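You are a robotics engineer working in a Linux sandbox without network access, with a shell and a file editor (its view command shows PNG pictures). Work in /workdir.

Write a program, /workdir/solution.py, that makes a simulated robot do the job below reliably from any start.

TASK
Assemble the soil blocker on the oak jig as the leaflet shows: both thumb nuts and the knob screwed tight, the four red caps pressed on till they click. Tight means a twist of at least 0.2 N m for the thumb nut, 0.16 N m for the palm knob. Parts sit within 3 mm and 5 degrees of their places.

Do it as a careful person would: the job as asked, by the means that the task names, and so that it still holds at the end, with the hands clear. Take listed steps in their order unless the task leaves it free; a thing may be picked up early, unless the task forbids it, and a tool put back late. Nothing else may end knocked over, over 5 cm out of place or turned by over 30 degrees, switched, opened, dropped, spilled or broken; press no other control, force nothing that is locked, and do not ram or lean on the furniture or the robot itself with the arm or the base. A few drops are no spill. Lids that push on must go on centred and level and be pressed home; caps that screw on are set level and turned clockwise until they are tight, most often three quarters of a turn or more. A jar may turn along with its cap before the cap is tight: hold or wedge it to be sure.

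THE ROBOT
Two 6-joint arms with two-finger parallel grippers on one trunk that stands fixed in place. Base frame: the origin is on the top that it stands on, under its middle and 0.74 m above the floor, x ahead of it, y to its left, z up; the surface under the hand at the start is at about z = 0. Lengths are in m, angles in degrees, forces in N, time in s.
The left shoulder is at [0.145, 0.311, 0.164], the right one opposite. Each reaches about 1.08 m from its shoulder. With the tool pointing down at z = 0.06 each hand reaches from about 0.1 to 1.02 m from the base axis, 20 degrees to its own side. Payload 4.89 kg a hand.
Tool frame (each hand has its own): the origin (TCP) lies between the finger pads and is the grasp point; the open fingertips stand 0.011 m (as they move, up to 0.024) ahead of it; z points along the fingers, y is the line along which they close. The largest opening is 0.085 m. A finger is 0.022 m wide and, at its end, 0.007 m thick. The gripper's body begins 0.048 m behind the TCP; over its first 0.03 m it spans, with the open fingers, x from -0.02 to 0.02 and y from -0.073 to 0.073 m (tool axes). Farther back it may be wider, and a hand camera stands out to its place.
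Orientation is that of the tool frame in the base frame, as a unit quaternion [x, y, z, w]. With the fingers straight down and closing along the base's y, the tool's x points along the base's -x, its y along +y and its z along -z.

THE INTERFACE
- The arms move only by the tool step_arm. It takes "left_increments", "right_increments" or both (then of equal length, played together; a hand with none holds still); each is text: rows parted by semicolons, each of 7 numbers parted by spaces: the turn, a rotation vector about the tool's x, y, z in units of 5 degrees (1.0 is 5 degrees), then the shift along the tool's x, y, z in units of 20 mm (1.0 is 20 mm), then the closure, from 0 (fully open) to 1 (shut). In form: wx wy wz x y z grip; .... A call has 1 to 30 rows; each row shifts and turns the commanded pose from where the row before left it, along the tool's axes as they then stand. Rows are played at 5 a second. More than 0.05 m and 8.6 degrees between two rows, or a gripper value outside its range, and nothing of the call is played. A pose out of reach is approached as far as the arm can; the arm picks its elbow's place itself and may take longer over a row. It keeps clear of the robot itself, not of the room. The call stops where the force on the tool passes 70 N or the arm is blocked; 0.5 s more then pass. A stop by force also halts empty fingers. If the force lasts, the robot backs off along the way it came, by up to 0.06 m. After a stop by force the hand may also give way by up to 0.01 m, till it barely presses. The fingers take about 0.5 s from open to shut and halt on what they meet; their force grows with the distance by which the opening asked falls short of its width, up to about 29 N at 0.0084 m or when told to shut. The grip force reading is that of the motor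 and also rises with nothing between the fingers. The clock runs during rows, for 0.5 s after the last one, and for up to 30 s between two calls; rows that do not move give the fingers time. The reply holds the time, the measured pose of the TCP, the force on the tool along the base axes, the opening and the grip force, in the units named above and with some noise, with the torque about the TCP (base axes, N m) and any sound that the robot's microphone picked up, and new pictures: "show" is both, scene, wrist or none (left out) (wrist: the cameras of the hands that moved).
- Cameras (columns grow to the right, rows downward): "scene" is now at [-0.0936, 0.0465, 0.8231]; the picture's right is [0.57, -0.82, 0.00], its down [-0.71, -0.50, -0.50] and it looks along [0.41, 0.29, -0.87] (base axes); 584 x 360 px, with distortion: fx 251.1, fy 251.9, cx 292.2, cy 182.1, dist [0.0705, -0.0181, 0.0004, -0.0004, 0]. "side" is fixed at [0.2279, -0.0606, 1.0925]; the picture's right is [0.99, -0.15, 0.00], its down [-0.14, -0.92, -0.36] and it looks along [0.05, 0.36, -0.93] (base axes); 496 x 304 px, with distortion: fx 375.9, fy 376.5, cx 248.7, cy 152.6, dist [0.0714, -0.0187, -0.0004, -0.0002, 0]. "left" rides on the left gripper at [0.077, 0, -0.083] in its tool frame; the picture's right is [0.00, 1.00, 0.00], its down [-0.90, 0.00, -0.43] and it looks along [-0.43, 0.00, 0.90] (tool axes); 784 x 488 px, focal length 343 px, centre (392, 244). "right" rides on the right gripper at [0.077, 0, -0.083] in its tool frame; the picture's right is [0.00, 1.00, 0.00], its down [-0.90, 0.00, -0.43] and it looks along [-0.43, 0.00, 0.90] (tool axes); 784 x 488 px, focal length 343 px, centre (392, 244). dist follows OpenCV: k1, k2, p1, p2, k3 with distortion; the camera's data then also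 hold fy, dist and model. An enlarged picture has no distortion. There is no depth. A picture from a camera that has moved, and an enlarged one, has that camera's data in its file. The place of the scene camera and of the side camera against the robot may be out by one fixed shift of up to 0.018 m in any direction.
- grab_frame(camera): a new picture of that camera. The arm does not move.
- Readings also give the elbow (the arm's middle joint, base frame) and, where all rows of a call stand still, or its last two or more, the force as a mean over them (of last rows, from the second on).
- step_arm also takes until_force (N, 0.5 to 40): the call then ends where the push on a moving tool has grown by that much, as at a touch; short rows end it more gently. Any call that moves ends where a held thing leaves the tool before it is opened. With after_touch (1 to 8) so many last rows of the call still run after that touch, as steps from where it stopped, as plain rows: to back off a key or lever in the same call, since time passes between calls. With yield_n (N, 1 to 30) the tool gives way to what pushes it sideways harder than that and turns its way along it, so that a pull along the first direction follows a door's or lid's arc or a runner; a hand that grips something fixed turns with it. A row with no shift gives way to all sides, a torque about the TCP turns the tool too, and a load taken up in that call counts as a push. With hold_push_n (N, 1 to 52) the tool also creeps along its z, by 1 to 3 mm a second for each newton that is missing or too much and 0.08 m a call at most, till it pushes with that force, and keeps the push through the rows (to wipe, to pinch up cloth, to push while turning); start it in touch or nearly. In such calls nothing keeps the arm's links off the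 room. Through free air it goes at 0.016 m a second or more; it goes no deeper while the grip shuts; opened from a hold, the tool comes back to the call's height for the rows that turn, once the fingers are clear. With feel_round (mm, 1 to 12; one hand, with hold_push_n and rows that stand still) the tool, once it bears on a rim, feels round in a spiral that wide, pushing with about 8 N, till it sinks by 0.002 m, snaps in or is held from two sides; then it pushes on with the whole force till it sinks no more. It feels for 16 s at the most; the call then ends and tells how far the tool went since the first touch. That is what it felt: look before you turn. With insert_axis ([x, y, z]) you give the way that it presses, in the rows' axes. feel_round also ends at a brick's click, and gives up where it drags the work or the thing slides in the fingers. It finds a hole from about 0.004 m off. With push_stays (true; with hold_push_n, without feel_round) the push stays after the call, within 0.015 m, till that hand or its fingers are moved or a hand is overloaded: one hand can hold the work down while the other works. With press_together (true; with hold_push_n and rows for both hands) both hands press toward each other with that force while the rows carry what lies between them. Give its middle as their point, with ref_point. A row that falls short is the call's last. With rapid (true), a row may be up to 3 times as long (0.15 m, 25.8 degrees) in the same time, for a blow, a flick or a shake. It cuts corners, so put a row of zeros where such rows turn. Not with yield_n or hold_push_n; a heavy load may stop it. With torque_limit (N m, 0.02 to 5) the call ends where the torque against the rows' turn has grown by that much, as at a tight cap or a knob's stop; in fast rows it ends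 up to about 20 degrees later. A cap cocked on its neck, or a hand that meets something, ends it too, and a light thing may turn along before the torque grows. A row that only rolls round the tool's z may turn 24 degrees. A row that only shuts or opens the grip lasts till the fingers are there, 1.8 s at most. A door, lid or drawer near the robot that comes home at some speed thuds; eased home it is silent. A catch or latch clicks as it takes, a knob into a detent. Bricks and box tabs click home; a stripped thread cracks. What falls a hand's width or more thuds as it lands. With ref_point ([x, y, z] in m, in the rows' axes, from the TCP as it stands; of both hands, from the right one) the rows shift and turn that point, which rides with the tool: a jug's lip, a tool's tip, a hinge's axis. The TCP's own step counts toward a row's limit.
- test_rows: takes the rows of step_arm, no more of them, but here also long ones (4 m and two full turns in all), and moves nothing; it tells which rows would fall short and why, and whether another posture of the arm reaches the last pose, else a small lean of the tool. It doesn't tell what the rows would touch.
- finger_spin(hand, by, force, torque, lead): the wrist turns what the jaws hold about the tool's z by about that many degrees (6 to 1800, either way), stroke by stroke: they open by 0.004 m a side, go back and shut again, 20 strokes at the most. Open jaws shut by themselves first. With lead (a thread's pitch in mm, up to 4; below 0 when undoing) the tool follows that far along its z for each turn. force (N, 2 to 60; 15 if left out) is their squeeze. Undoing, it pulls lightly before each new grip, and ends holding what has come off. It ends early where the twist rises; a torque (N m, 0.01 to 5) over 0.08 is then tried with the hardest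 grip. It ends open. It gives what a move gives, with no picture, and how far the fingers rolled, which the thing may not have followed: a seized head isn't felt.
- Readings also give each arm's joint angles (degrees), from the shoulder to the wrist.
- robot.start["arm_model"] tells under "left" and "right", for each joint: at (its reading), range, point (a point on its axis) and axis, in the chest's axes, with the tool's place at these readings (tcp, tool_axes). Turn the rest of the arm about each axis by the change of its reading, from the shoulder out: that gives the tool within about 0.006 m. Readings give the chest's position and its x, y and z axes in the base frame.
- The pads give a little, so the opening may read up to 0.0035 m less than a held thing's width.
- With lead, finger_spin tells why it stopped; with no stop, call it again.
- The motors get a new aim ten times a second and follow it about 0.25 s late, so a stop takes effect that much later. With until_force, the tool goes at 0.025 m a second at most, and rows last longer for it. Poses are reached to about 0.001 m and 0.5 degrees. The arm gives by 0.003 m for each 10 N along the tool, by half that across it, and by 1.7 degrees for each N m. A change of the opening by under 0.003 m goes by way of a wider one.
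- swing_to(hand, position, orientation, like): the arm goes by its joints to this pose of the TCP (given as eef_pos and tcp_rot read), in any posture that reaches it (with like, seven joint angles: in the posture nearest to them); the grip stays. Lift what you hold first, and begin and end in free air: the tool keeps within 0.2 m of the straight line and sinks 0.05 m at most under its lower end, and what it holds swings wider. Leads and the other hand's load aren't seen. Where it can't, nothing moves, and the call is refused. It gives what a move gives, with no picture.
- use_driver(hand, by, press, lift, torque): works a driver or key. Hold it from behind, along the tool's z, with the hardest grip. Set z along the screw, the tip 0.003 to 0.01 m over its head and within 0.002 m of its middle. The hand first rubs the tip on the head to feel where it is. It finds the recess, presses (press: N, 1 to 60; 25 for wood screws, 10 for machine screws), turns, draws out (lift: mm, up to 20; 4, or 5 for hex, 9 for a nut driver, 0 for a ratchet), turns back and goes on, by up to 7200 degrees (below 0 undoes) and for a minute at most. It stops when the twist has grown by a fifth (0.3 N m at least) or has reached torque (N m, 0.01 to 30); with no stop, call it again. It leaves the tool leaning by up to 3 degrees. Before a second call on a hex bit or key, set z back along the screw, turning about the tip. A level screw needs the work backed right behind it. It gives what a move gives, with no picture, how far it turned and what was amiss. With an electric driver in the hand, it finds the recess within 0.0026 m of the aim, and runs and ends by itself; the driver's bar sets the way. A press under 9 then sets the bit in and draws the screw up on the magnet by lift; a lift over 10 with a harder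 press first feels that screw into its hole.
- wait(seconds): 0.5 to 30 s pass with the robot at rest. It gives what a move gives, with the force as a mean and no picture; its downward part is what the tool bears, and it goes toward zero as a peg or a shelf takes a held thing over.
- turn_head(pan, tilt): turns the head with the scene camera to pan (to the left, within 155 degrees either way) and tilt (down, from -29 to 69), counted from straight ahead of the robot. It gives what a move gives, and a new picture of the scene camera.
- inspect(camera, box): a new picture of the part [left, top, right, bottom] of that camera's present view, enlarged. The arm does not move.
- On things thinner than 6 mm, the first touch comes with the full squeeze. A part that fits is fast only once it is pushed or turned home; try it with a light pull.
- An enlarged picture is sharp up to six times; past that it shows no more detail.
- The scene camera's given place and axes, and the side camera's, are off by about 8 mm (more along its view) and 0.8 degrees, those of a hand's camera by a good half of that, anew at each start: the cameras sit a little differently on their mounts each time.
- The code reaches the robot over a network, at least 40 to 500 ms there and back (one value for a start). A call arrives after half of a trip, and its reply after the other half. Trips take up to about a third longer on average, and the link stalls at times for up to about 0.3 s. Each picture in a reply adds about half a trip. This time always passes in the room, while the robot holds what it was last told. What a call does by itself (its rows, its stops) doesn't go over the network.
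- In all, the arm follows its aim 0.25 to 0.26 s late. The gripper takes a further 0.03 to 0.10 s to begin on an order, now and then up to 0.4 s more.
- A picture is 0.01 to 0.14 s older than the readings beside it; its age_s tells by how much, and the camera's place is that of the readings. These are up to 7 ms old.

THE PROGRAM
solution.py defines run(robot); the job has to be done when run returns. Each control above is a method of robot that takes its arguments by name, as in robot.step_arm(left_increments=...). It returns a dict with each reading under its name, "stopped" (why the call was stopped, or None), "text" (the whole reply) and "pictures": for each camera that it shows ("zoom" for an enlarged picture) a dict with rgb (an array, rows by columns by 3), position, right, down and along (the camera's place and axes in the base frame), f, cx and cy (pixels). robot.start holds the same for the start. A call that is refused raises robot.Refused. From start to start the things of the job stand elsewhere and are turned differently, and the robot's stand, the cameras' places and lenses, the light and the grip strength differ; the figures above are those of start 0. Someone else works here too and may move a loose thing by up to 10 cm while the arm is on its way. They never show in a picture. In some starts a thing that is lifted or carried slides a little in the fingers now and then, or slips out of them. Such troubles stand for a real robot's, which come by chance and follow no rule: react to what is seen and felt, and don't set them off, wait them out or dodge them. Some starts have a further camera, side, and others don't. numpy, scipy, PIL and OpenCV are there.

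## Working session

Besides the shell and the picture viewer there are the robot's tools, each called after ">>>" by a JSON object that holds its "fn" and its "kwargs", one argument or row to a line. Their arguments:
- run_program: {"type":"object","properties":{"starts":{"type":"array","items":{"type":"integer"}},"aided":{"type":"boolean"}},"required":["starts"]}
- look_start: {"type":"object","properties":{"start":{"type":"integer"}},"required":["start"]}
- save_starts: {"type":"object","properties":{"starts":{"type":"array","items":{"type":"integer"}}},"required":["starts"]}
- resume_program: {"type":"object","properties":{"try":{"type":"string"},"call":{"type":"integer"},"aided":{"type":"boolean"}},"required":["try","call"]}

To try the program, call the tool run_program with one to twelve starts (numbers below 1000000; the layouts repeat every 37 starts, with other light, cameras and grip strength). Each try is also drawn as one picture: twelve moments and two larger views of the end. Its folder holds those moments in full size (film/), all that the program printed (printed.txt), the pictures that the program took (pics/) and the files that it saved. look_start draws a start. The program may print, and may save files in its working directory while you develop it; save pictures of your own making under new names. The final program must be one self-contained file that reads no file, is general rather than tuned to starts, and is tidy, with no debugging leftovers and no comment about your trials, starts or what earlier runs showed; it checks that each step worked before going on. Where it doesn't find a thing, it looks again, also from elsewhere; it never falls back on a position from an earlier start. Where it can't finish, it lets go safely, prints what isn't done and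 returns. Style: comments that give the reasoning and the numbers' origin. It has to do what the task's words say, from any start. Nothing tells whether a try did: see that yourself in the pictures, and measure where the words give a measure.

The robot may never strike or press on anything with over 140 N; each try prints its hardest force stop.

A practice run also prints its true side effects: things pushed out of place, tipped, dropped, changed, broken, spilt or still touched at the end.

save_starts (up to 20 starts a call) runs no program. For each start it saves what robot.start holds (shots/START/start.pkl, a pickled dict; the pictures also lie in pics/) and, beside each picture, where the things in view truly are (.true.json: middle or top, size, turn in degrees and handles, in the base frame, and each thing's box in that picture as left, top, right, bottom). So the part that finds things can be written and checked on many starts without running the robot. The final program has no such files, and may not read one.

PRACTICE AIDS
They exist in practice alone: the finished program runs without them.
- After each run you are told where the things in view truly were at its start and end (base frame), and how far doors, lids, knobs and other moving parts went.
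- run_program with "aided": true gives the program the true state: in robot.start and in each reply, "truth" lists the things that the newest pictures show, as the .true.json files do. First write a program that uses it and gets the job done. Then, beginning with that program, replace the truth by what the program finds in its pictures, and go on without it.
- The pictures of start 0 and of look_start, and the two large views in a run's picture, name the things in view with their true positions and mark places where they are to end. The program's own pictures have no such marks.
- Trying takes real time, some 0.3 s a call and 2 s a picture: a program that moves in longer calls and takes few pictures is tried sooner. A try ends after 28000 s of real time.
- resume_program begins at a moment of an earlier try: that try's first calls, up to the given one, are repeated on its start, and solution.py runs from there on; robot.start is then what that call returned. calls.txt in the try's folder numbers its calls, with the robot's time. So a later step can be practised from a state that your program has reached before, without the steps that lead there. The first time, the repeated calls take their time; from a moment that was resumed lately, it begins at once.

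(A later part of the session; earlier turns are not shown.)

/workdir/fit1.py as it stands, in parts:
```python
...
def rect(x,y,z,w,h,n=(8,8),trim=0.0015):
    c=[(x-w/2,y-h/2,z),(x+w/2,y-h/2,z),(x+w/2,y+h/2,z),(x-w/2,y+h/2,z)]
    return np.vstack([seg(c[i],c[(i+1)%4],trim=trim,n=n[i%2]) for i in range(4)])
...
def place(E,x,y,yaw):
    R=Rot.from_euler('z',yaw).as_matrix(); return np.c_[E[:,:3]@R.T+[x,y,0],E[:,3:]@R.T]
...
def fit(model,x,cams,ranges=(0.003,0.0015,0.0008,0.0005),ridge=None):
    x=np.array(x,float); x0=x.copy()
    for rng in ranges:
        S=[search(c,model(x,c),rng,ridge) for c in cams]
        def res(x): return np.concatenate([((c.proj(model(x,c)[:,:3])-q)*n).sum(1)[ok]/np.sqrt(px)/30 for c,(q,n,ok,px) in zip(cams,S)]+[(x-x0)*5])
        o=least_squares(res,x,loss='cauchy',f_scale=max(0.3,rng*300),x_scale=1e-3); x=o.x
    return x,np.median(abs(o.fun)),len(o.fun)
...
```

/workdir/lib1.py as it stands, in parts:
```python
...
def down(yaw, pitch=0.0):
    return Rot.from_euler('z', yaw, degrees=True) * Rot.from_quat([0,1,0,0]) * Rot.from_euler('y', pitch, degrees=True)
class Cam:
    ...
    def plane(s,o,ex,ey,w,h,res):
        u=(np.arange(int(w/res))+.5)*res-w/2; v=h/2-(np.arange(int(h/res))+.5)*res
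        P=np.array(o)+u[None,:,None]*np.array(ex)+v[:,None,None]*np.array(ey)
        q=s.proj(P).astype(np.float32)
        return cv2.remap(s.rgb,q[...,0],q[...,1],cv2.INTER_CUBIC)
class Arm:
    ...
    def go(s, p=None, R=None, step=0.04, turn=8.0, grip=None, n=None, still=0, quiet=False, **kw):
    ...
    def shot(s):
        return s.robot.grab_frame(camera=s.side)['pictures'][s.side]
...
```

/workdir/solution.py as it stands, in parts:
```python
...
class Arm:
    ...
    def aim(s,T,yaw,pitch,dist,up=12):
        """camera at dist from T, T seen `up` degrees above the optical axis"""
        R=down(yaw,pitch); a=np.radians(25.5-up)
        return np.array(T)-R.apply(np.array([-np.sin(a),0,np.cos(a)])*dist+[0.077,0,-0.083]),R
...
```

```bash
cd /workdir; head -16 runs/008_start0/printed.txt | cut -c1-250; grep -n -A4 'mould' runs/008_start0/printed.txt | tail -14 | cut -c1-200; cat > showD.py <<'E'
import pickle,sys,cv2,numpy as np
D=pickle.load(open(sys.argv[1],'rb')); cols=int(sys.argv[2]); w=int(sys.argv[3])
idx=[int(a) for a in sys.argv[4:]] or range(len(D))
ims=[]
for i in idx:
    im=cv2.resize(D[i]['rgb'][...,::-1],(w,w*488//784),interpolation=cv2.INTER_AREA); cv2.putText(im,str(i),(4,18),0,0.6,(255,255,0),2); ims.append(im)
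while len(ims)%cols: ims.append(ims[0]*0)
cv2.imwrite('/workdir/v/m1.png',np.vstack([np.hstack(ims[i:i+cols]) for i in range(0,len(ims),cols)]))
E
python3 showD.py runs/008_start0/D.pkl 3 480 1 3 4 5 6 7 8 9 10
```

```text
r go [ 0.3  -0.25  0.35] err [-1.5 -0.2  0.3] [-0.3 -0.1  0. ] f [ 0.  -0.1 -0.1] m [0.02, 0.03, -0.01] w 0.0854 0.1  
l go [0.494  0.5325 0.25  ] err [-0.6 -0.8  0.3] [-0.2 -0.1  0.4] f [-0.6 -0.4  0.2] m [0.01, 0.02, 0.0] w 0.085 0.0  
exact 1 [ 0.  -0.1  1.3]
l go [0.4944 0.5319 0.062 ] err [ 0.3 -0.5  0.3] [-0.2 -0.  -0.1] f [-0.1  0.2 -0.8] m [0.02, 0.04, 0.01] w 0.085 0.1  
l go [0.4944 0.5319 0.062 ] err [-0.2 -0.3  1. ] [-0.2 -0.  -0.1] f [-0.2 -0.1 -0.3] m [0.15, 0.13, -0.09] w 0.0538 28.5  
    four-cell mould [0.494, 0.533, 0.053] -89.0 0 [0.0, 0.105]
l go [0.4944 0.5319 0.16  ] err [-0.  -0.4  0.9] [-0.2 -0.  -0.1] f [-0.4 -0.1 -5.5] m [0.01, 0.02, -0.03] w 0.0538 28.5  
    four-cell mould [0.494, 0.533, 0.151] -89.0 0 [0.098, 0.203]
l go [0.263  0.4694 0.16  ] err [1.3 4.6 1.5] [ 0.5 -0.6 -2.1] f [12.3 14.1 -5.5] m [0.07, -0.06, 1.08] w 0.0551 28.8  
exact 5 [-0.2 -0.2  3.3]
    four-cell mould [0.263, 0.473, 0.132] -84.0 8 [0.061, 0.204]
l go [0.2618 0.4667 0.07  ] err [ 0.9  2.1 73.3] [-0.2 -0.5 -1.9] f [ 6.9  2.6 -4.8] m [-0.02, 0.15, 0.7] w 0.0558 28.7 stopped in row 1 (left hand): the force on the tool changed by as much as was asked; the commanded pose now lies on the row's line
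time: 25.0
left_eef_pos: [0.2627, 0.4693, 0.1422]
left_tcp_rot: [0.719, -0.695, -0.004, -0.002]
left_contact_force: [6.9, 2.6, -4.8]
11:    four-cell mould [0.263, 0.473, 0.132] -84.0 8 [0.061, 0.204]
12-l go [0.2618 0.4667 0.07  ] err [ 0.9  2.1 73.3] [-0.2 -0.5 -1.9] f [ 6.9  2.6 -4.8] m [-0.02, 0.15, 0.7] w 0.0558 28.7 stopped in row 1 (left hand): the force on the tool changed by as much as was
13-time: 25.0
14-left_eef_pos: [0.2627, 0.4693, 0.1422]
15-left_tcp_rot: [0.719, -0.695, -0.004, -0.002]
--
36:    four-cell mould [0.262, 0.473, 0.132] -84.0 8 [0.061, 0.203]
37-l go [0.2627 0.4688 0.1433] err [-0.4  0.3  0.1] [-0.2 -0.  -0.8] f [ 0.3 -0.8  1.2] m [-0.01, 0.02, 0.02] w 0.0852 0.1  
38-l go [0.2627 0.4688 0.25  ] err [-1.  -1.2  0.8] [-0.1 -0.2 -0.8] f [ 0.5 -0.2 -0.1] m [-0.02, -0.01, 0.01] w 0.0852 0.1  
39:    four-cell mould [0.268, 0.469, 0.119] -80.0 0 [0.066, 0.171]
40-l go [0.5283 0.3182 0.25  ] err [ 2.1  1.  -0.9] [-0.2  0.5 -0.8] f [-0.3  0.4 -0.2] m [0.0, 0.02, -0.01] w 0.0335 0.1  
41-exact 5 [ 0.  -0.2 -0.4]
42-l go [0.527  0.3154 0.142 ] err [ 1.   1.7 -1.4] [-0.1  0.4 -1.1] f [-0.1 -0.8 -0.2] m [0.0, -0.03, 0.0] w 0.0337 0.0  
43-l go [0.527  0.3154 0.142 ] err [ 1.   1.6 -1.1] [-0.1  0.4 -1.1] f [-0.7 -1.1 -0.2] m [-0.02, 0.01, -0.01] w 0.0077 28.9  
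```

View /workdir/v/m1.png

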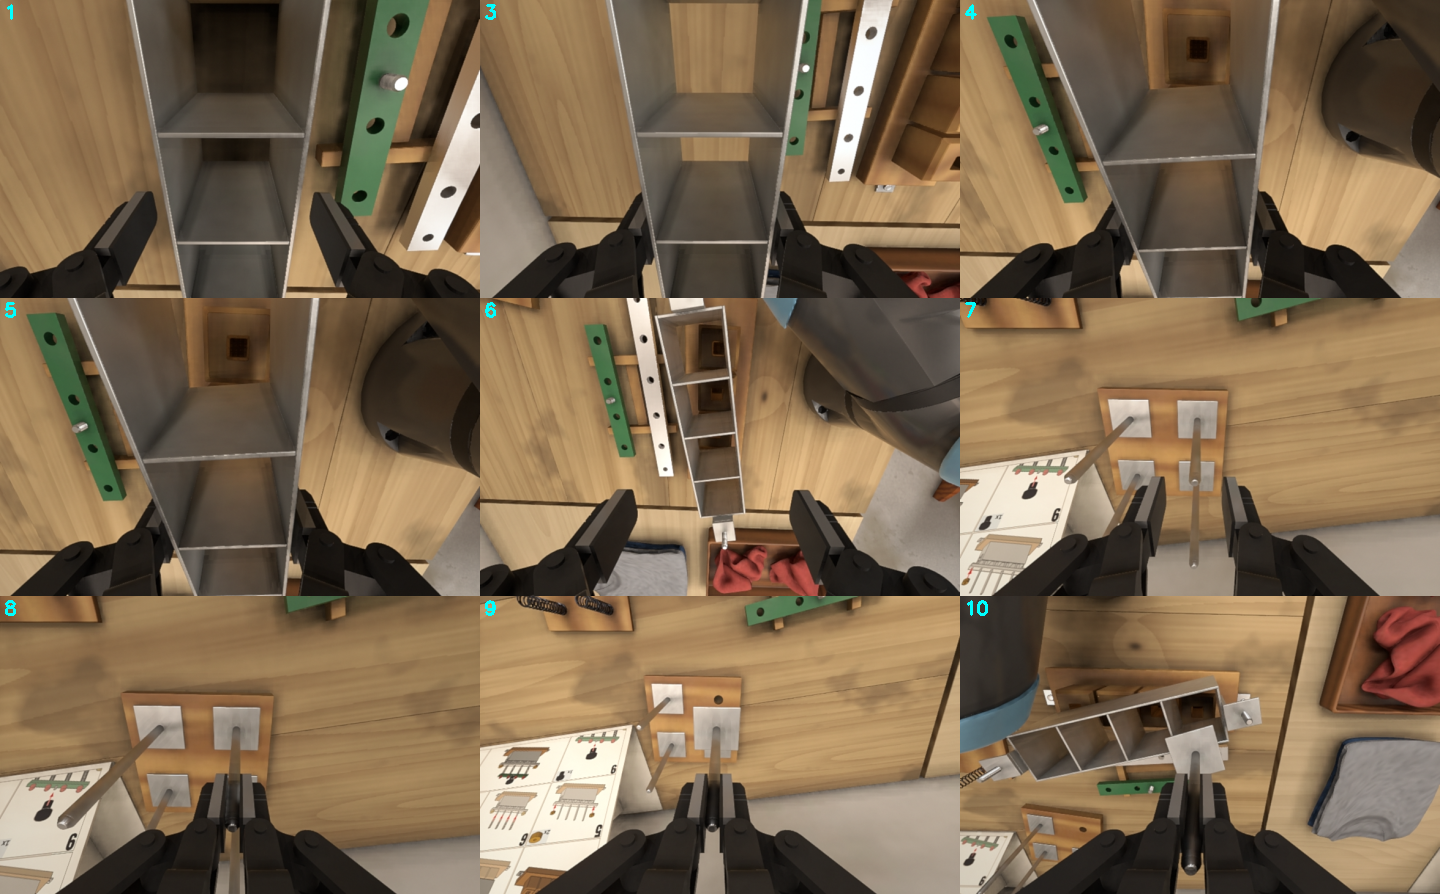

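```bash
cd /workdir; cat lib1.py > solution.py; cat >> solution.py <<'E'
def run(robot):
    L=Arm(robot,'left'); R=Arm(robot,'right')
    R.go([0.3,-0.25,0.35],down(0,0),quiet=True)
    D=[]
    for p,yaw,pitch in [((0.56,0.50,0.24),0,25),((0.38,0.47,0.22),0,15),((0.40,0.44,0.24),80,0),((0.40,0.42,0.24),165,-10),((0.46,0.27,0.26),90,15),((0.52,0.24,0.26),0,25),((0.28,0.15,0.20),0,10),((0.30,0.17,0.22),-90,10),((0.40,0.36,0.24),-90,5)]:
        a=L.go(p,down(yaw,pitch),still=3,quiet=True)
        pic=L.shot(); pic['reading']={k:v for k,v in a.items() if k!='pictures'}; D.append(pic)
    pickle.dump(D,open('D.pkl','wb'))
E
```

```text
(no output)
```

>>> {"fn": "run_program", "kwargs": {
  "starts": [0,1,2,3,4,5],
  "aided": true
}}

```text
start 0: the program ran to its end; ended at 34 s after 19 calls; force stops 0; side effects: none; picture: runs/009_start0/film.png
truly, at the start (base frame, m): four-cell mould middle [0.494, 0.533, 0.053], turned -89.0 degrees; guide bar middle [0.354, 0.464, 0.019], turned -85.0 degrees; press bar middle [0.414, 0.468, 0.025], turned -85.0 degrees; ejector middle [0.529, 0.319, 0.077], turned -100.0 degrees; spring middle [0.328, 0.198, 0.041], turned 81.0 degrees; ejector middle [0.608, 0.305, 0.077], turned -100.0 degrees; spring middle [0.318, 0.135, 0.041], turned 81.0 degrees; ejector middle [0.515, 0.24, 0.077], turned -100.0 degrees; spring middle [0.384, 0.189, 0.041], turned 81.0 degrees; ejector middle [0.594, 0.226, 0.077], turned -100.0 degrees; spring middle [0.374, 0.126, 0.041], turned 81.0 degrees; push cap middle [0.215, 0.216, 0.016], turned 81.0 degrees; push cap middle [0.205, 0.152, 0.016], turned 81.0 degrees; push cap middle [0.271, 0.207, 0.016], turned 81.0 degrees; push cap middle [0.261, 0.143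, 0.016], turned 81.0 degrees; thumb nut middle [0.159, 0.224, 0.015], turned 81.0 degrees
truly, at the end (base frame, m): four-cell mould middle [0.494, 0.533, 0.053], turned -89.0 degrees; guide bar middle [0.354, 0.464, 0.019], turned -85.0 degrees; press bar middle [0.414, 0.468, 0.025], turned -85.0 degrees; ejector middle [0.529, 0.319, 0.077], turned -100.0 degrees; spring middle [0.328, 0.198, 0.041], turned 81.0 degrees; ejector middle [0.608, 0.305, 0.077], turned -100.0 degrees; spring middle [0.318, 0.135, 0.041], turned 81.0 degrees; ejector middle [0.515, 0.24, 0.077], turned -100.0 degrees; spring middle [0.384, 0.189, 0.041], turned 81.0 degrees; ejector middle [0.594, 0.226, 0.077], turned -100.0 degrees; spring middle [0.374, 0.126, 0.041], turned 81.0 degrees; push cap middle [0.215, 0.216, 0.016], turned 81.0 degrees; push cap middle [0.205, 0.152, 0.016], turned 81.0 degrees; push cap middle [0.271, 0.207, 0.016], turned 81.0 degrees; push cap middle [0.261, 0.143, 0.016], turned 81.0 degrees; thumb nut middle [0.159, 0.224, 0.015], turned 81.0 degrees

start 1: the program ran to its end; ended at 35 s after 19 calls; force stops 0; side effects: none; picture: runs/009_start1/film.png
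truly, at the start (base frame, m): four-cell mould middle [0.511, 0.509, 0.053], turned -95.0 degrees; guide bar middle [0.371, 0.505, 0.019], turned -88.0 degrees; press bar middle [0.431, 0.507, 0.025], turned -88.0 degrees; ejector middle [0.469, 0.303, 0.077], turned -85.0 degrees; spring middle [0.33, 0.191, 0.041], turned 89.0 degrees; ejector middle [0.548, 0.311, 0.077], turned -85.0 degrees; spring middle [0.329, 0.127, 0.041], turned 89.0 degrees; ejector middle [0.476, 0.223, 0.077], turned -85.0 degrees; spring middle [0.387, 0.19, 0.041], turned 89.0 degrees; ejector middle [0.556, 0.231, 0.077], turned -85.0 degrees; spring middle [0.386, 0.126, 0.041], turned 89.0 degrees; push cap middle [0.216, 0.192, 0.016], turned 89.0 degrees; push cap middle [0.215, 0.128, 0.016], turned 89.0 degrees; push cap middle [0.273, 0.192, 0.016], turned 89.0 degrees; push cap middle [0.272, 0.128, 0.016], turned 89.0 degrees; thumb nut middle [0.159, 0.193, 0.015], turned 89.0 degrees
truly, at the end (base frame, m): four-cell mould middle [0.511, 0.509, 0.053], turned -95.0 degrees; guide bar middle [0.371, 0.505, 0.019], turned -88.0 degrees; press bar middle [0.431, 0.507, 0.025], turned -88.0 degrees; ejector middle [0.469, 0.303, 0.077], turned -85.0 degrees; spring middle [0.33, 0.191, 0.041], turned 89.0 degrees; ejector middle [0.548, 0.311, 0.077], turned -85.0 degrees; spring middle [0.329, 0.127, 0.041], turned 89.0 degrees; ejector middle [0.476, 0.223, 0.077], turned -85.0 degrees; spring middle [0.387, 0.19, 0.041], turned 89.0 degrees; ejector middle [0.556, 0.231, 0.077], turned -85.0 degrees; spring middle [0.386, 0.126, 0.041], turned 89.0 degrees; push cap middle [0.216, 0.192, 0.016], turned 89.0 degrees; push cap middle [0.215, 0.128, 0.016], turned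 89.0 degrees; push cap middle [0.273, 0.192, 0.016], turned 89.0 degrees; push cap middle [0.272, 0.128, 0.016], turned 89.0 degrees; thumb nut middle [0.159, 0.193, 0.015], turned 89.0 degrees

start 2: the program ran to its end; ended at 34 s after 19 calls; force stops 0; side effects: none; picture: runs/009_start2/film.png
truly, at the start (base frame, m): four-cell mould middle [0.515, 0.513, 0.053], turned -95.0 degrees; guide bar middle [0.37, 0.515, 0.019], turned -96.0 degrees; press bar middle [0.43, 0.508, 0.025], turned -96.0 degrees; ejector middle [0.492, 0.311, 0.077], turned -90.0 degrees; spring middle [0.334, 0.176, 0.041], turned 71.0 degrees; ejector middle [0.572, 0.31, 0.077], turned -90.0 degrees; spring middle [0.313, 0.116, 0.041], turned 71.0 degrees; ejector middle [0.491, 0.231, 0.077], turned -90.0 degrees; spring middle [0.387, 0.157, 0.041], turned 71.0 degrees; ejector middle [0.571, 0.23, 0.077], turned -90.0 degrees; spring middle [0.367, 0.097, 0.041], turned 71.0 degrees; push cap middle [0.226, 0.213, 0.016], turned 71.0 degrees; push cap middle [0.205, 0.153, 0.016], turned 71.0 degrees; push cap middle [0.28, 0.195, 0.016], turned 71.0 degrees; push cap middle [0.259, 0.134, 0.016], turned 71.0 degrees; thumb nut middle [0.172, 0.232, 0.015], turned 71.0 degrees
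truly, at the end (base frame, m): four-cell mould middle [0.515, 0.513, 0.053], turned -95.0 degrees; guide bar middle [0.37, 0.515, 0.019], turned -96.0 degrees; press bar middle [0.43, 0.508, 0.025], turned -96.0 degrees; ejector middle [0.492, 0.311, 0.077], turned -90.0 degrees; spring middle [0.334, 0.176, 0.041], turned 71.0 degrees; ejector middle [0.572, 0.31, 0.077], turned -90.0 degrees; spring middle [0.313, 0.116, 0.041], turned 71.0 degrees; ejector middle [0.491, 0.231, 0.077], turned -90.0 degrees; spring middle [0.387, 0.157, 0.041], turned 71.0 degrees; ejector middle [0.571, 0.23, 0.077], turned -90.0 degrees; spring middle [0.367, 0.097, 0.041], turned 71.0 degrees; push cap middle [0.226, 0.213, 0.016], turned 71.0 degrees; push cap middle [0.205, 0.153, 0.016], turned 71.0 degrees; push cap middle [0.28, 0.195, 0.016], turned 71.0 degrees; push cap middle [0.259, 0.134, 0.016], turned 71.0 degrees; thumb nut middle [0.172, 0.232, 0.015], turned 71.0 degrees

start 3: the program ran to its end; ended at 33 s after 19 calls; force stops 0; side effects: none; picture: runs/009_start3/film.png
truly, at the start (base frame, m): four-cell mould middle [0.53, 0.526, 0.053], turned -106.0 degrees; guide bar middle [0.365, 0.478, 0.019], turned -88.0 degrees; press bar middle [0.425, 0.48, 0.025], turned -88.0 degrees; ejector middle [0.469, 0.312, 0.077], turned -94.0 degrees; spring middle [0.308, 0.233, 0.041], turned 100.0 degrees; ejector middle [0.549, 0.306, 0.077], turned -94.0 degrees; spring middle [0.319, 0.17, 0.041], turned 100.0 degrees; ejector middle [0.463, 0.232, 0.077], turned -94.0 degrees; spring middle [0.364, 0.242, 0.041], turned 100.0 degrees; ejector middle [0.543, 0.226, 0.077], turned -94.0 degrees; spring middle [0.375, 0.179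, 0.041], turned 100.0 degrees; push cap middle [0.196, 0.213, 0.016], turned 100.0 degrees; push cap middle [0.207, 0.15, 0.016], turned 100.0 degrees; push cap middle [0.252, 0.223, 0.016], turned 100.0 degrees; push cap middle [0.263, 0.16, 0.016], turned 100.0 degrees; thumb nut middle [0.139, 0.204, 0.015], turned 100.0 degrees
truly, at the end (base frame, m): four-cell mould middle [0.53, 0.526, 0.053], turned -106.0 degrees; guide bar middle [0.365, 0.478, 0.019], turned -88.0 degrees; press bar middle [0.425, 0.48, 0.025], turned -88.0 degrees; ejector middle [0.469, 0.312, 0.077], turned -94.0 degrees; spring middle [0.308, 0.233, 0.041], turned 100.0 degrees; ejector middle [0.549, 0.306, 0.077], turned -94.0 degrees; spring middle [0.319, 0.17, 0.041], turned 100.0 degrees; ejector middle [0.463, 0.232, 0.077], turned -94.0 degrees; spring middle [0.364, 0.242, 0.041], turned 100.0 degrees; ejector middle [0.543, 0.226, 0.077], turned -94.0 degrees; spring middle [0.375, 0.179, 0.041], turned 100.0 degrees; push cap middle [0.196, 0.213, 0.016], turned 100.0 degrees; push cap middle [0.207, 0.15, 0.016], turned 100.0 degrees; push cap middle [0.252, 0.223, 0.016], turned 100.0 degrees; push cap middle [0.263, 0.16, 0.016], turned 100.0 degrees; thumb nut middle [0.139, 0.204, 0.015], turned 100.0 degrees

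start 4: the program ran to its end; ended at 31 s after 19 calls; force stops 0; side effects: none; picture: runs/009_start4/film.png
truly, at the start (base frame, m): four-cell mould middle [0.55, 0.504, 0.053], turned -91.0 degrees; guide bar middle [0.392, 0.53, 0.019], turned -81.0 degrees; press bar middle [0.452, 0.539, 0.025], turned -81.0 degrees; ejector middle [0.477, 0.314, 0.077], turned -90.0 degrees; spring middle [0.28, 0.202, 0.041], turned 112.0 degrees; ejector middle [0.557, 0.315, 0.077], turned -90.0 degrees; spring middle [0.303, 0.143, 0.041], turned 112.0 degrees; ejector middle [0.478, 0.234, 0.077], turned -90.0 degrees; spring middle [0.333, 0.223, 0.041], turned 112.0 degrees; ejector middle [0.558, 0.235, 0.077], turned -90.0 degrees; spring middle [0.356, 0.164, 0.041], turned 112.0 degrees; push cap middle [0.174, 0.16, 0.016], turned 112.0 degrees; push cap middle [0.198, 0.101, 0.016], turned 112.0 degrees; push cap middle [0.227, 0.181, 0.016], turned 112.0 degrees; push cap middle [0.25, 0.122, 0.016], turned 112.0 degrees; thumb nut middle [0.121, 0.139, 0.015], turned 112.0 degrees
truly, at the end (base frame, m): four-cell mould middle [0.55, 0.504, 0.053], turned -91.0 degrees; guide bar middle [0.392, 0.53, 0.019], turned -81.0 degrees; press bar middle [0.452, 0.539, 0.025], turned -81.0 degrees; ejector middle [0.477, 0.314, 0.077], turned -90.0 degrees; spring middle [0.28, 0.202, 0.041], turned 112.0 degrees; ejector middle [0.557, 0.315, 0.077], turned -90.0 degrees; spring middle [0.303, 0.143, 0.041], turned 112.0 degrees; ejector middle [0.478, 0.234, 0.077], turned -90.0 degrees; spring middle [0.333, 0.223, 0.041], turned 112.0 degrees; ejector middle [0.558, 0.235, 0.077], turned -90.0 degrees; spring middle [0.356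, 0.164, 0.041], turned 112.0 degrees; push cap middle [0.174, 0.16, 0.016], turned 112.0 degrees; push cap middle [0.198, 0.101, 0.016], turned 112.0 degrees; push cap middle [0.227, 0.181, 0.016], turned 112.0 degrees; push cap middle [0.25, 0.122, 0.016], turned 112.0 degrees; thumb nut middle [0.121, 0.139, 0.015], turned 112.0 degrees

start 5: the program ran to its end; ended at 36 s after 19 calls; force stops 0; side effects: none; picture: runs/009_start5/film.png
truly, at the start (base frame, m): four-cell mould middle [0.522, 0.524, 0.053], turned -94.0 degrees; guide bar middle [0.375, 0.502, 0.019], turned -96.0 degrees; press bar middle [0.435, 0.495, 0.025], turned -96.0 degrees; ejector middle [0.501, 0.32, 0.077], turned -92.0 degrees; spring middle [0.297, 0.233, 0.041], turned 80.0 degrees; ejector middle [0.581, 0.318, 0.077], turned -92.0 degrees; spring middle [0.285, 0.17, 0.041], turned 80.0 degrees; ejector middle [0.499, 0.24, 0.077], turned -92.0 degrees; spring middle [0.353, 0.222, 0.041], turned 80.0 degrees; ejector middle [0.579, 0.238, 0.077], turned -92.0 degrees; spring middle [0.342, 0.159, 0.041], turned 80.0 degrees; push cap middle [0.185, 0.253, 0.016], turned 80.0 degrees; push cap middle [0.173, 0.19, 0.016], turned 80.0 degrees; push cap middle [0.241, 0.243, 0.016], turned 80.0 degrees; push cap middle [0.229, 0.18, 0.016], turned 80.0 degrees; thumb nut middle [0.129, 0.263, 0.015], turned 80.0 degrees
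truly, at the end (base frame, m): four-cell mould middle [0.522, 0.524, 0.053], turned -94.0 degrees; guide bar middle [0.375, 0.502, 0.019], turned -96.0 degrees; press bar middle [0.435, 0.495, 0.025], turned -96.0 degrees; ejector middle [0.501, 0.32, 0.077], turned -92.0 degrees; spring middle [0.297, 0.233, 0.041], turned 80.0 degrees; ejector middle [0.581, 0.318, 0.077], turned -92.0 degrees; spring middle [0.285, 0.17, 0.041], turned 80.0 degrees; ejector middle [0.499, 0.24, 0.077], turned -92.0 degrees; spring middle [0.353, 0.222, 0.041], turned 80.0 degrees; ejector middle [0.579, 0.238, 0.077], turned -92.0 degrees; spring middle [0.342, 0.159, 0.041], turned 80.0 degrees; push cap middle [0.185, 0.253, 0.016], turned 80.0 degrees; push cap middle [0.173, 0.19, 0.016], turned 80.0 degrees; push cap middle [0.241, 0.243, 0.016], turned 80.0 degrees; push cap middle [0.229, 0.18, 0.016], turned 80.0 degrees; thumb nut middle [0.129, 0.263, 0.015], turned 80.0 degrees
```

```bash
cd /workdir; ls runs; python3 showD.py runs/*_start1/D.pkl 3 480
```

```text
002_start0
003_start0
004_start0
005_start0
006_start0
007_start0
008_start0
009_start0
009_start1
009_start2
009_start3
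009_start4
009_start5
```

View /workdir/v/m1.png

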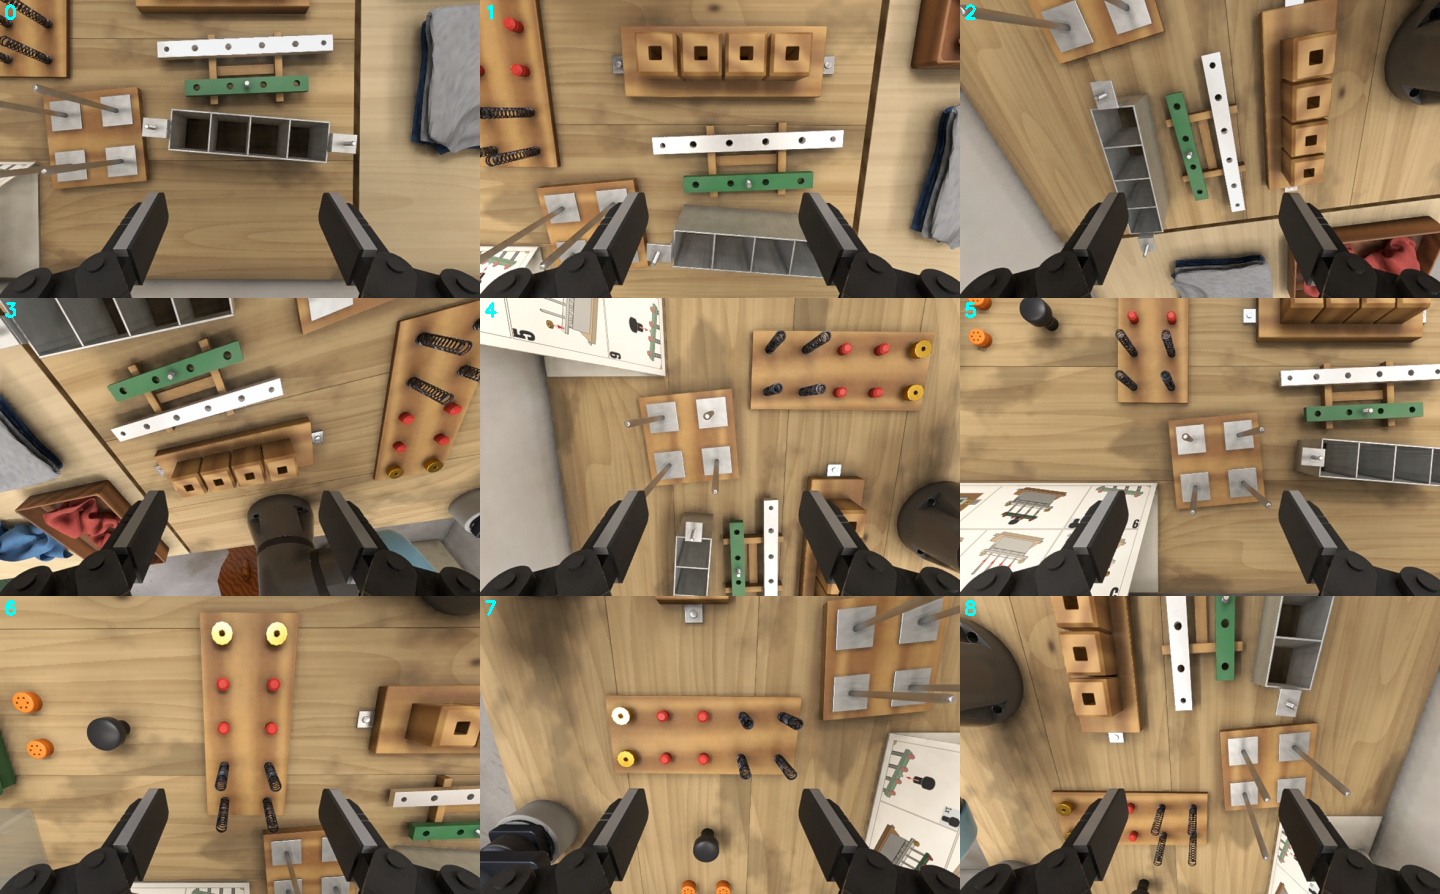

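```bash
cd /workdir; mkdir -p src; cat > src/a_camera.py <<'E'
# ---------------------------------------------------------------- geometry
UP = np.array([0.0, 0.0, 1.0])


def spin(angle):
    """Rotation matrix of a turn about the vertical (radians)."""
    return Rot.from_rotvec(angle * UP).as_matrix()


def down(yaw, lean=0.0):
    """Tool axes with the fingers down (degrees).

    At yaw 0 the fingers close along the base's y and the camera is on the
    robot's side. A positive lean moves the wrist away from the camera's side.
    """
    return spin(np.radians(yaw)) @ Rot.from_euler("y", 180 + lean, degrees=True).as_matrix()


def wrap(angle, period):
    """The angle of least size that equals this one, given a symmetry period."""
    return (angle + period / 2) % period - period / 2


def unit(v):
    return v / np.maximum(np.linalg.norm(v, axis=-1, keepdims=True), 1e-12)


class Pose:
    """Place p and axes R of a tool or part. A part's z is its upright axis."""

    def __init__(self, p, R=None):
        self.p = np.array(p, float)
        self.R = np.eye(3) if R is None else np.array(R, float)

    def __matmul__(self, other):
        return Pose(self.p + self.R @ other.p, self.R @ other.R)

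    def inv(self):
        return Pose(-self.R.T @ self.p, self.R.T)

    def at(self, *point):
        return self.p + self.R @ np.array(point, float)

    def shifted(self, by):
        return Pose(self.p + by, self.R)

    def at_height(self, z):
        return Pose([self.p[0], self.p[1], z], self.R)

    @property
    def yaw(self):
        return np.arctan2(self.R[1, 0], self.R[0, 0])

    @property
    def tilt(self):
        return np.degrees(np.arccos(np.clip(self.R[2, 2], -1, 1)))


# ------------------------------------------------------------------ camera
class View:
    """A hand-camera picture, with the mount's error taken out of its pose."""

    def __init__(self, picture, mount=np.zeros(6)):
        u, _, vt = np.linalg.svd(np.array([picture[k] for k in ("right", "down", "along")]).T)
        self.given = Pose(picture["position"], u @ vt)
        self.set_mount(mount)
        self.f = picture["f"]
        self.c = np.array([picture["cx"], picture["cy"]]) - 0.5  # to array indices
        self.rgb = np.ascontiguousarray(picture["rgb"])
        # Log brightness makes an edge's strength independent of the lighting.
        self.log = np.log(self.rgb.astype(np.float32) + 12)

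    def set_mount(self, mount):
        pose = self.given @ Pose(mount[3:], Rot.from_rotvec(mount[:3]).as_matrix())
        self.p, self.R = pose.p, pose.R

    def depth(self, points):
        return (np.asarray(points) - self.p) @ self.R[:, 2]

    def project(self, points):
        d = (np.asarray(points, float) - self.p) @ self.R
        return self.c + self.f * d[..., :2] / np.maximum(d[..., 2:], 1e-4)

    def ray(self, pixels):
        n = (np.asarray(pixels, float) - self.c) / self.f
        return unit(np.concatenate([n, np.ones_like(n[..., :1])], -1) @ self.R.T)

    def inside(self, pixels, margin=3):
        h, w = self.rgb.shape[:2]
        u, v = pixels[..., 0], pixels[..., 1]
        return (u > margin) & (u < w - 1 - margin) & (v > margin) & (v < h - 1 - margin)

    def clear_of_fingers(self, pixels):
        """The fingers stay below this slope in the picture at any opening."""
        return (pixels[..., 1] - self.c[1]) / self.f < 0.15

    def sample(self, pixels):
        q = np.clip(pixels, -10, 5000).astype(np.float32)
        return cv2.remap(self.log, q[..., 0], q[..., 1], cv2.INTER_LINEAR,
                         borderMode=cv2.BORDER_REPLICATE)


def calibrate_mount(views):
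    """Find how the camera sits on the hand: (turn, shift) in its own axes.

    Rays to one speck of wood grain from two poses meet only if the mount is
    right, so their miss is minimised over all matched specks. Returns the
    mount and the number of matches that agree with it.
    """
    sift = cv2.SIFT_create(nfeatures=2500, contrastThreshold=0.01, enable_precise_upscale=True)
    specks = []
    for view in views:
        grey = cv2.cvtColor(view.rgb, cv2.COLOR_RGB2GRAY)
        mask = np.full(grey.shape, 255, np.uint8)
        mask[295:, :300] = mask[295:, 485:] = 0  # the open fingers
        keys, marks = sift.detectAndCompute(grey, mask)
        pixels = np.array([k.pt for k in keys])
        specks.append((unit(np.c_[(pixels - view.c) / view.f, np.ones(len(keys))]), marks))
    pairs = []
    for i, j in itertools.combinations(range(len(views)), 2):
        for a, b in cv2.BFMatcher().knnMatch(specks[i][1], specks[j][1], k=2):
            if a.distance < 0.75 * b.distance:
                pairs.append([i, j, *specks[i][0][a.queryIdx], *specks[j][0][a.trainIdx]])
    pairs = np.array(pairs)
    axes = np.array([v.given.R for v in views])
    places = np.array([v.given.p for v in views])

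    def rays(mount, which, local):
        k = which.astype(int)
        turned = local @ Rot.from_rotvec(mount[:3]).as_matrix().T
        return places[k] + axes[k] @ mount[3:], np.einsum("nij,nj->ni", axes[k], turned)

    def meet(mount):
        p, a = rays(mount, pairs[:, 0], pairs[:, 2:5])
        q, b = rays(mount, pairs[:, 1], pairs[:, 5:8])
        n = np.cross(a, b)
        sine = np.maximum(np.linalg.norm(n, axis=1), 1e-6)
        s, t = ((np.cross(q - p, d) * n).sum(1) / sine ** 2 for d in (b, a))
        miss = ((q - p) * n).sum(1) / sine / np.hypot(s, t) * views[0].f
        return miss, p[:, 2] + s * a[:, 2], sine

    # An uncorrected mount misses by under 15 px; the work lies near the bench.
    mount = np.zeros(6)
    miss, height, sine = meet(mount)
    pairs = pairs[(abs(miss) < 15) & (sine > 0.1) & (abs(height - 0.04) < 0.12)]
    for scale in (4.0, 1.5, 0.4):
        mount = least_squares(lambda m: meet(m)[0], mount, loss="cauchy", f_scale=scale,
                              x_scale=1e-3).x
    return mount, int((abs(meet(mount)[0]) < 0.7).sum())
E
cat > src/0_head.py <<'E'
import itertools

import cv2
import numpy as np
from scipy.ndimage import gaussian_filter1d
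from scipy.optimize import least_squares
from scipy.spatial.transform import Rotation as Rot


E
cat > dev.py <<'E'
import glob,pickle,json,time,os,sys
for _f in sorted(glob.glob('/workdir/src/*.py')):
    exec(compile(open(_f).read(),_f,'exec'))
np.set_printoptions(suppress=True,precision=2,linewidth=170)
def truth(s):
    T={}
    for f in glob.glob(f'/workdir/shots/{s}/pics/*.true.json'):
        for t in json.load(open(f))['things']: T[(t['name'],tuple(t['centre']))]=t
    return list(T.values())
def tile(ims,cols,out='/workdir/v/m1.png',w=None):
    ims=[np.clip(i,0,255).astype(np.uint8) for i in ims]
    ims=[np.dstack([i]*3) if i.ndim==2 else i for i in ims]
    if w: ims=[cv2.resize(i,(w,i.shape[0]*w//i.shape[1]),interpolation=cv2.INTER_AREA) for i in ims]
    H=max(i.shape[0] for i in ims);W=max(i.shape[1] for i in ims)
    M=np.zeros((-(-len(ims)//cols)*H,cols*W,3),np.uint8)
    for k,i in enumerate(ims):
        r,c=divmod(k,cols);M[r*H:r*H+i.shape[0],c*W:c*W+i.shape[1]]=i
    cv2.imwrite(out,M[...,::-1])
E
cat > t5.py <<'E'
from dev import *
import fit1,lib1
for s in range(6):
    D=pickle.load(open(f'runs/009_start{s}/D.pkl','rb'))
    V=[View(p) for p in D]; t=time.time()
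    m,n=calibrate_mount(V)
    b=np.array([v.given.p-v.given.R@[0,-0.0337,-0.1081]-p['reading']['left_eef_pos'] for v,p in zip(V,D)])
    print(s,np.degrees(m[:3]),m[3:]*1000,n,round(time.time()-t,1),'bias',b.mean(0)*1000,b.std(0)*1000)
    pickle.dump(m,open(f'runs/009_start{s}/mount.pkl','wb'))
    C=[lib1.Cam(p,m) for p in D]
    c=C[1]; im=c.plane([0.26,0.47,0.067],[1,0,0],[0,1,0],0.16,0.36,0.001).mean(2).astype(np.float32)
    T=np.zeros((190,40),np.float32)
    for k in range(4): y=int(round(95+(k-1.5)*51.25)); T[y-7:y+7,13:27]=-1
    r=cv2.matchTemplate(im,T,cv2.TM_CCOEFF_NORMED); y,x=np.unravel_index(r.argmax(),r.shape)
    x0=[0.18+(x+20)/1000,0.65-(y+95)/1000,np.pi/2,0.067]
    def jig(x,c): return fit1.place(np.vstack([fit1.rect(k*0.05125,0,x[3],w,w,(4,4)) for k in (-1.5,-.5,.5,1.5) for w in (0.015,)]),*x[:3])
    x=fit1.fit(jig,x0,C[1:4])[0]; print('   jig',x[:2]*1000,np.degrees(x[2]),x[3]*1000,r.max())
E
python3 t5.py
```

```text
0 [ 0.43 -0.06 -0.29] [ 3.62 -0.77  3.35] 853 3.1 bias [-0.08 -0.55  0.67] [0.07 0.14 0.14]
   jig [262.98 469.27] 90.00076343908616 66.72733412150136 0.7004765
1 [-0.3  -0.1  -0.09] [-1.82 -2.56  1.67] 762 3.4 bias [ 0.64 -0.35  0.77] [0.19 0.06 0.15]
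   jig [263.84 469.42] 89.99914349626023 66.9971923063089 0.7155354
2 [ 0.24 -0.37 -0.26] [ 7.62 -5.52 -0.32] 852 2.7 bias [-0.63  0.35  0.91] [0.1  0.12 0.23]
   jig [262.29 470.42] 90.0004574141697 66.94563563674622 0.6907578
3 [-0.02 -0.06 -0.28] [ 1.27  3.77 -9.13] 701 2.7 bias [ 0.45 -0.47  0.79] [0.16 0.15 0.12]
   jig [263.15 470.  ] 90.0004050812338 66.868077515356 0.7064234
4 [ 0.09 -0.34  0.19] [ 0.71  0.53 -8.76] 632 1.9 bias [-0.32  0.34  0.54] [0.21 0.15 0.08]
   jig [262.27 470.36] 90.00068464337689 66.82691967728807 0.6890356
5 [-0.45 -0.13  0.09] [ 1.3  -4.21 -0.87] 884 2.8 bias [-0.09  0.62  0.91] [0.15 0.13 0.23]
   jig [262.96 470.29] 89.99948846694184 67.20063936553643 0.72050995
```

```bash
cd /workdir; cat > t6.py <<'E'
from dev import *
m=pickle.load(open('runs/009_start0/mount.pkl','rb'))
D=pickle.load(open('runs/008_start0/D.pkl','rb')); D7=pickle.load(open('runs/007_start0/D.pkl','rb'))
MR=np.array([[0,1,0],[-0.9025,0,-0.4307],[-0.4307,0,0.9025]]).T
ims=[]
for p in [D[6],D[10],D7['jigside'],D[11]]:
    v=View(p,m); R=v.given.R@MR.T; tcp=v.given.p-R@[0.077,0,-0.0837]
    w=tcp-0.242*R[:,2]-[0.06,0.42,0]
    a=np.arctan2(w[1],w[0])+np.arcsin(0.127/np.hypot(*w[:2]))-np.pi/2
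    print(np.degrees(a))
    d=np.array([np.cos(a),np.sin(a),0]); l=np.cross(UP,d); im=v.rgb.copy()
    for al,col in ((0.1,(255,0,0)),(0.15,(255,0,0)),(0.19,(255,255,0)),(0.21,(255,0,255))):
        for t in np.radians(np.arange(0,360,6)):
            P=np.array([0.06,0.42,0.164])+al*d+0.06*(np.cos(t)*l+np.sin(t)*UP)
            if v.depth(P)>0.02: cv2.circle(im,tuple(v.project(P).astype(int)),2,col,-1)
    ims.append(im)
tile(ims[:3],3,w=520)
E
python3 t6.py
```

```text
-39.80996282555487
-25.839024793518142
-60.387555445287866
-25.80653730617287
```

View /workdir/v/m1.png

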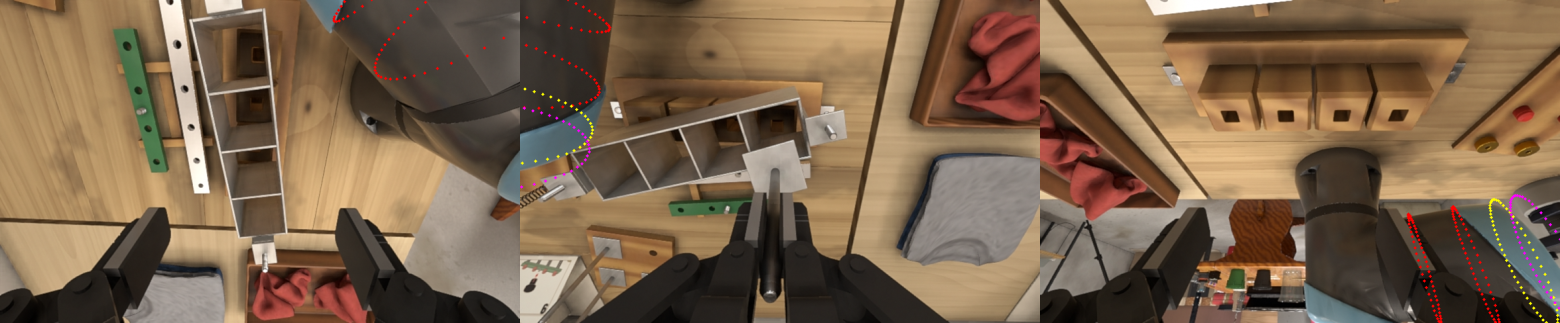

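```bash
cd /workdir; cat > src/b_hand.py <<'E'


# -------------------------------------------------------------------- hand
# The hand camera in the tool frame, from the robot's data sheet.
CAMERA = Pose([0.0769, 0.0, -0.0827],
              np.array([[0, 1, 0], [-0.9025, 0, -0.4307], [-0.4307, 0, 0.9025]]).T)
FULL_OPEN = 0.085


def fingertip(opening):
    """How far the tips stand ahead of the TCP: 11 mm open, 24 mm shut, on an arc."""
    return np.sqrt(0.0575 ** 2 - (opening / 2 - 0.0057) ** 2) - 0.033


def turn_between(a, b):
    """Rotation vector, in the base's axes, that takes axes a to axes b."""
    return Rot.from_matrix(b @ a.T).as_rotvec()


class Hand:
    """The left hand: moves to poses, feels, and takes calibrated pictures."""

    def __init__(self, robot):
        self.robot = robot
        self.mount = np.zeros(6)
        self.bias = np.zeros(3)  # where the camera's data put the TCP, less its reading
        self.read(robot.start)
        self.aim = self.pose  # the commanded pose, which rows count from
        self.closure = 0.0

    def read(self, reply):
        self.pose = Pose(reply["left_eef_pos"] + self.bias,
                         Rot.from_quat(reply["left_tcp_rot"]).as_matrix())
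        self.force = np.array(reply["left_contact_force"])
        self.moment = np.array(reply["left_moment"])
        self.width = reply["left_width"]
        self.stopped = reply["stopped"]
        self.text = reply["text"]

    def play(self, path, still=0, **options):
        """Go through (pose, closure) points, one row each. False if stopped early."""
        path = list(path) + [path[-1]] * still
        for first in range(0, len(path), 30):
            part, rows, last = path[first:first + 30], [], self.aim
            for pose, closure in part:
                step = last.inv() @ pose
                turn = Rot.from_matrix(step.R).as_rotvec(degrees=True)
                rows.append(" ".join(f"{v:.5f}" for v in (*turn / 5, *step.p / 0.02, closure)))
                last = pose
            self.read(self.robot.step_arm(left_increments=";".join(rows), **options))
            if self.stopped:
                self.aim = self.nearest_on([self.aim] + [pose for pose, _ in part])
                return False
            self.aim, self.closure = part[-1]
        return True

    def nearest_on(self, poses):
        """After a stop the command rests on the path, as far as the tool got."""
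        fine = [between(a, b, t) for a, b in zip(poses, poses[1:]) for t in np.linspace(0, 1, 21)]
        return min(fine, key=lambda q: np.linalg.norm(q.p - self.pose.p)
                   + 0.1 * np.linalg.norm(turn_between(q.R, self.pose.R)))

    def line(self, start, goal, step, turn=7.0):
        """Poses along a straight move that starts and ends gently."""
        rows = max(np.linalg.norm(goal.p - start.p) / step,
                   np.degrees(np.linalg.norm(turn_between(start.R, goal.R))) / turn)
        speed = np.ones(int(np.ceil(rows)) + 2 if rows > 1 else 1)
        speed[[0, -1]] *= 0.4
        return [between(start, goal, t) for t in np.cumsum(speed) / speed.sum()]

    def move(self, *goals, step=0.035, still=1, **options):
        """Move through the goals in free air."""
        poses = []
        for goal in goals:
            poses += self.line(poses[-1] if poses else self.aim, goal, step)
        done = self.play([(pose, self.closure) for pose in poses], still, **options)
        # The joints stick by about 1 mm and 0.1 degrees; a larger gap means
        # that the command is no longer where it was thought to be.
        if done and (np.linalg.norm(self.pose.p - self.aim.p) > 0.003
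                     or np.linalg.norm(turn_between(self.pose.R, self.aim.R)) > 0.007):
            self.aim = self.pose
        return done

    def settle(self, goal, tip=None, within=0.0003):
        """Move to the goal and nudge until a tool point is level-true to `within`.

        Each nudge lets the sticking joints come to rest anew.
        """
        tip = np.zeros(3) if tip is None else tip
        self.move(goal, step=0.02)
        for _ in range(10):
            miss = goal.at(*tip) - self.pose.at(*tip)
            twist = turn_between(self.pose.R, goal.R)
            if np.hypot(*miss[:2]) < within and abs(twist[2]) < 0.0025:
                break
            axes = Rot.from_rotvec(0.6 * twist).as_matrix() @ self.aim.R
            place = self.aim.at(*tip) + 0.7 * miss - axes @ tip
            self.play([(Pose(place, axes), self.closure)])

    def lower(self, by, force, step=0.002):
        """Go straight down until the push grows by `force`. True if it did."""
        count = max(1, int(np.ceil(by / step)))
        poses = [self.aim.shifted(-UP * by * (k + 1) / count) for k in range(count)]
        return not self.play([(pose, self.closure) for pose in poses], until_force=force)

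    def open_to(self, width):
        self.play([(self.aim, 1 - width / FULL_OPEN)])

    def shut(self):
        self.play([(self.aim, 1.0)], still=1)

    def rest(self):
        """Stand still, for a force reading that is a mean."""
        self.read(self.robot.wait(seconds=0.6))

    def look(self):
        return View(self.robot.grab_frame(camera="left")["pictures"]["left"], self.mount)

    def camera(self):
        """Where the camera is now."""
        return self.pose @ CAMERA @ Pose(self.mount[3:], Rot.from_rotvec(self.mount[:3]).as_matrix())

    def look_at(self, points, view):
        """An enlarged picture of these points, which `view` shows from here."""
        pixels = view.project(points)
        low, high = pixels.min(0), pixels.max(0)
        rows, columns = view.rgb.shape[:2]
        size = np.array([columns, rows], float)
        half = size / 2 * np.clip(((high - low) / size).max(), 1 / 6, 1)  # sharp up to 6 times
        middle = np.clip((low + high) / 2, half, size - half)
        box = [int(v) for v in (*(middle - half), *(middle + half))]
        return View(self.robot.inspect(camera="left", box=box)["pictures"]["zoom"], self.mount)


def between(a, b, t):
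    return Pose(a.p + t * (b.p - a.p), Rot.from_rotvec(t * turn_between(a.R, b.R)).as_matrix() @ a.R)


def grip_pose(point, axes, width, depth):
    """Tool pose that has `point` between the pads, `depth` behind their tips."""
    return Pose(point - axes[:, 2] * (fingertip(width) - depth), axes)
E
cat > exp_common.py <<'E'
import pickle,json
np.set_printoptions(suppress=True,precision=2,linewidth=170)
PITCH=0.05125
J=np.array([0.2630,0.4694,0])
D={}
def begin(robot):
    h=Hand(robot); h.mount=np.r_[np.radians([0.435,-0.09,-0.28]),np.array([3.75,-0.67,3.27])/1000]
    h.bias=np.array([0,-0.00055,0.0011]); h.read(robot.start); h.aim=h.pose; h.closure=1-h.width/0.085
    if robot.start['left_grasp_force']>10: h.closure=1.0
    h.closure=float(np.clip(h.closure,0,1))
    return h
def say(h,tag):
    snd=[l for l in h.text.split('\n') if not l.startswith(('time','left','right','chest','head'))]
    j=[l for l in h.text.split('\n') if l.startswith('left_joint')][0][19:]
    print(f'{tag:10s}',h.pose.p*1000,'e',(h.pose.p-h.aim.p)*1000,'f',h.force,'m',h.moment,'w',h.width,j[:7],' '.join(snd)[:110])
def snap(h,tag,*names):
    r=h.robot.grab_frame(camera='left'); D[tag]=r['pictures']['left']
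    for t in r['truth']:
        if t['name'] in names and (np.hypot(*(np.array(t['centre'][:2])-J[:2]))<0.13 and t['centre'][0]<0.3 or t['foot_top_z'][0]>0.03): print('      ',t['name'],t['centre'],t['yaw'],t['tilt'],t['foot_top_z'])
def save(): pickle.dump(D,open('D.pkl','wb'))
E
cat > mk.sh <<'E'
#!/bin/bash
cat /workdir/src/*.py "$@" > /workdir/solution.py
E
chmod +x mk.sh
cat > e1.py <<'E'
def run(robot):
    h=begin(robot)
    robot.step_arm(right_increments=';'.join(['0 0 0 0.5 -2 0 0']*7))
    g=grip_pose(np.array([0.4940,0.5324,0.060]),down(-89,18),0.054,0.016)
    h.move(g.at_height(0.22)); snap(h,'m_hover'); h.settle(g.at_height(0.13)); h.move(g,step=0.02); h.shut(); say(h,'shut'); snap(h,'m_grip')
    h.move(g.shifted(UP*0.10),step=0.02); say(h,'lift'); snap(h,'m_lift','four-cell mould')
    t=grip_pose(J+[0,0,0.060+0.0165],down(-90,18),0.054,0.016)
    h.move(t.shifted(UP*0.083),step=0.02); h.settle(t.shifted(UP*0.06)); say(h,'over'); snap(h,'m_over','four-cell mould')
    h.lower(0.066,6,0.004); say(h,'down'); snap(h,'m_down','four-cell mould')
    h.open_to(0.085); h.move(h.aim.at_height(0.22)); snap(h,'m_done','four-cell mould')
    for k,(a,b) in enumerate([(-1,1),(-1,-1),(1,1),(1,-1)]):
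        E=np.array([0.5283,0.31825,0.133])+spin(np.radians(-10))@[0.04*(a+1),0.04*(b-1),0]
        g=grip_pose(E,down(80,25),0.008,0.016)
        h.move(h.aim.at_height(0.27),g.at_height(0.27)); h.open_to(0.04); snap(h,f'e{k}_hover'); h.settle(g.at_height(0.19))
        h.move(g,step=0.02); snap(h,f'e{k}_at'); h.shut(); say(h,'shut'); snap(h,f'e{k}_grip')
        h.move(g.at_height(0.30),step=0.02); say(h,'lift'); snap(h,f'e{k}_lift')
        t=grip_pose(J+[0,(1.5-k)*PITCH,0.133+0.051],down(0,25),0.008,0.016)
        h.move(h.aim.at_height(0.35),t.at_height(0.35),step=0.025); h.settle(t.shifted(UP*0.042)); say(h,'over'); snap(h,f'e{k}_over','ejector')
        h.lower(0.048,4,0.003); say(h,'down'); snap(h,f'e{k}_down')
        h.open_to(0.03); h.move(h.aim.at_height(0.27)); snap(h,f'e{k}_done','ejector')
    save()
E
./mk.sh exp_common.py e1.py
```

```text
(no output)
```

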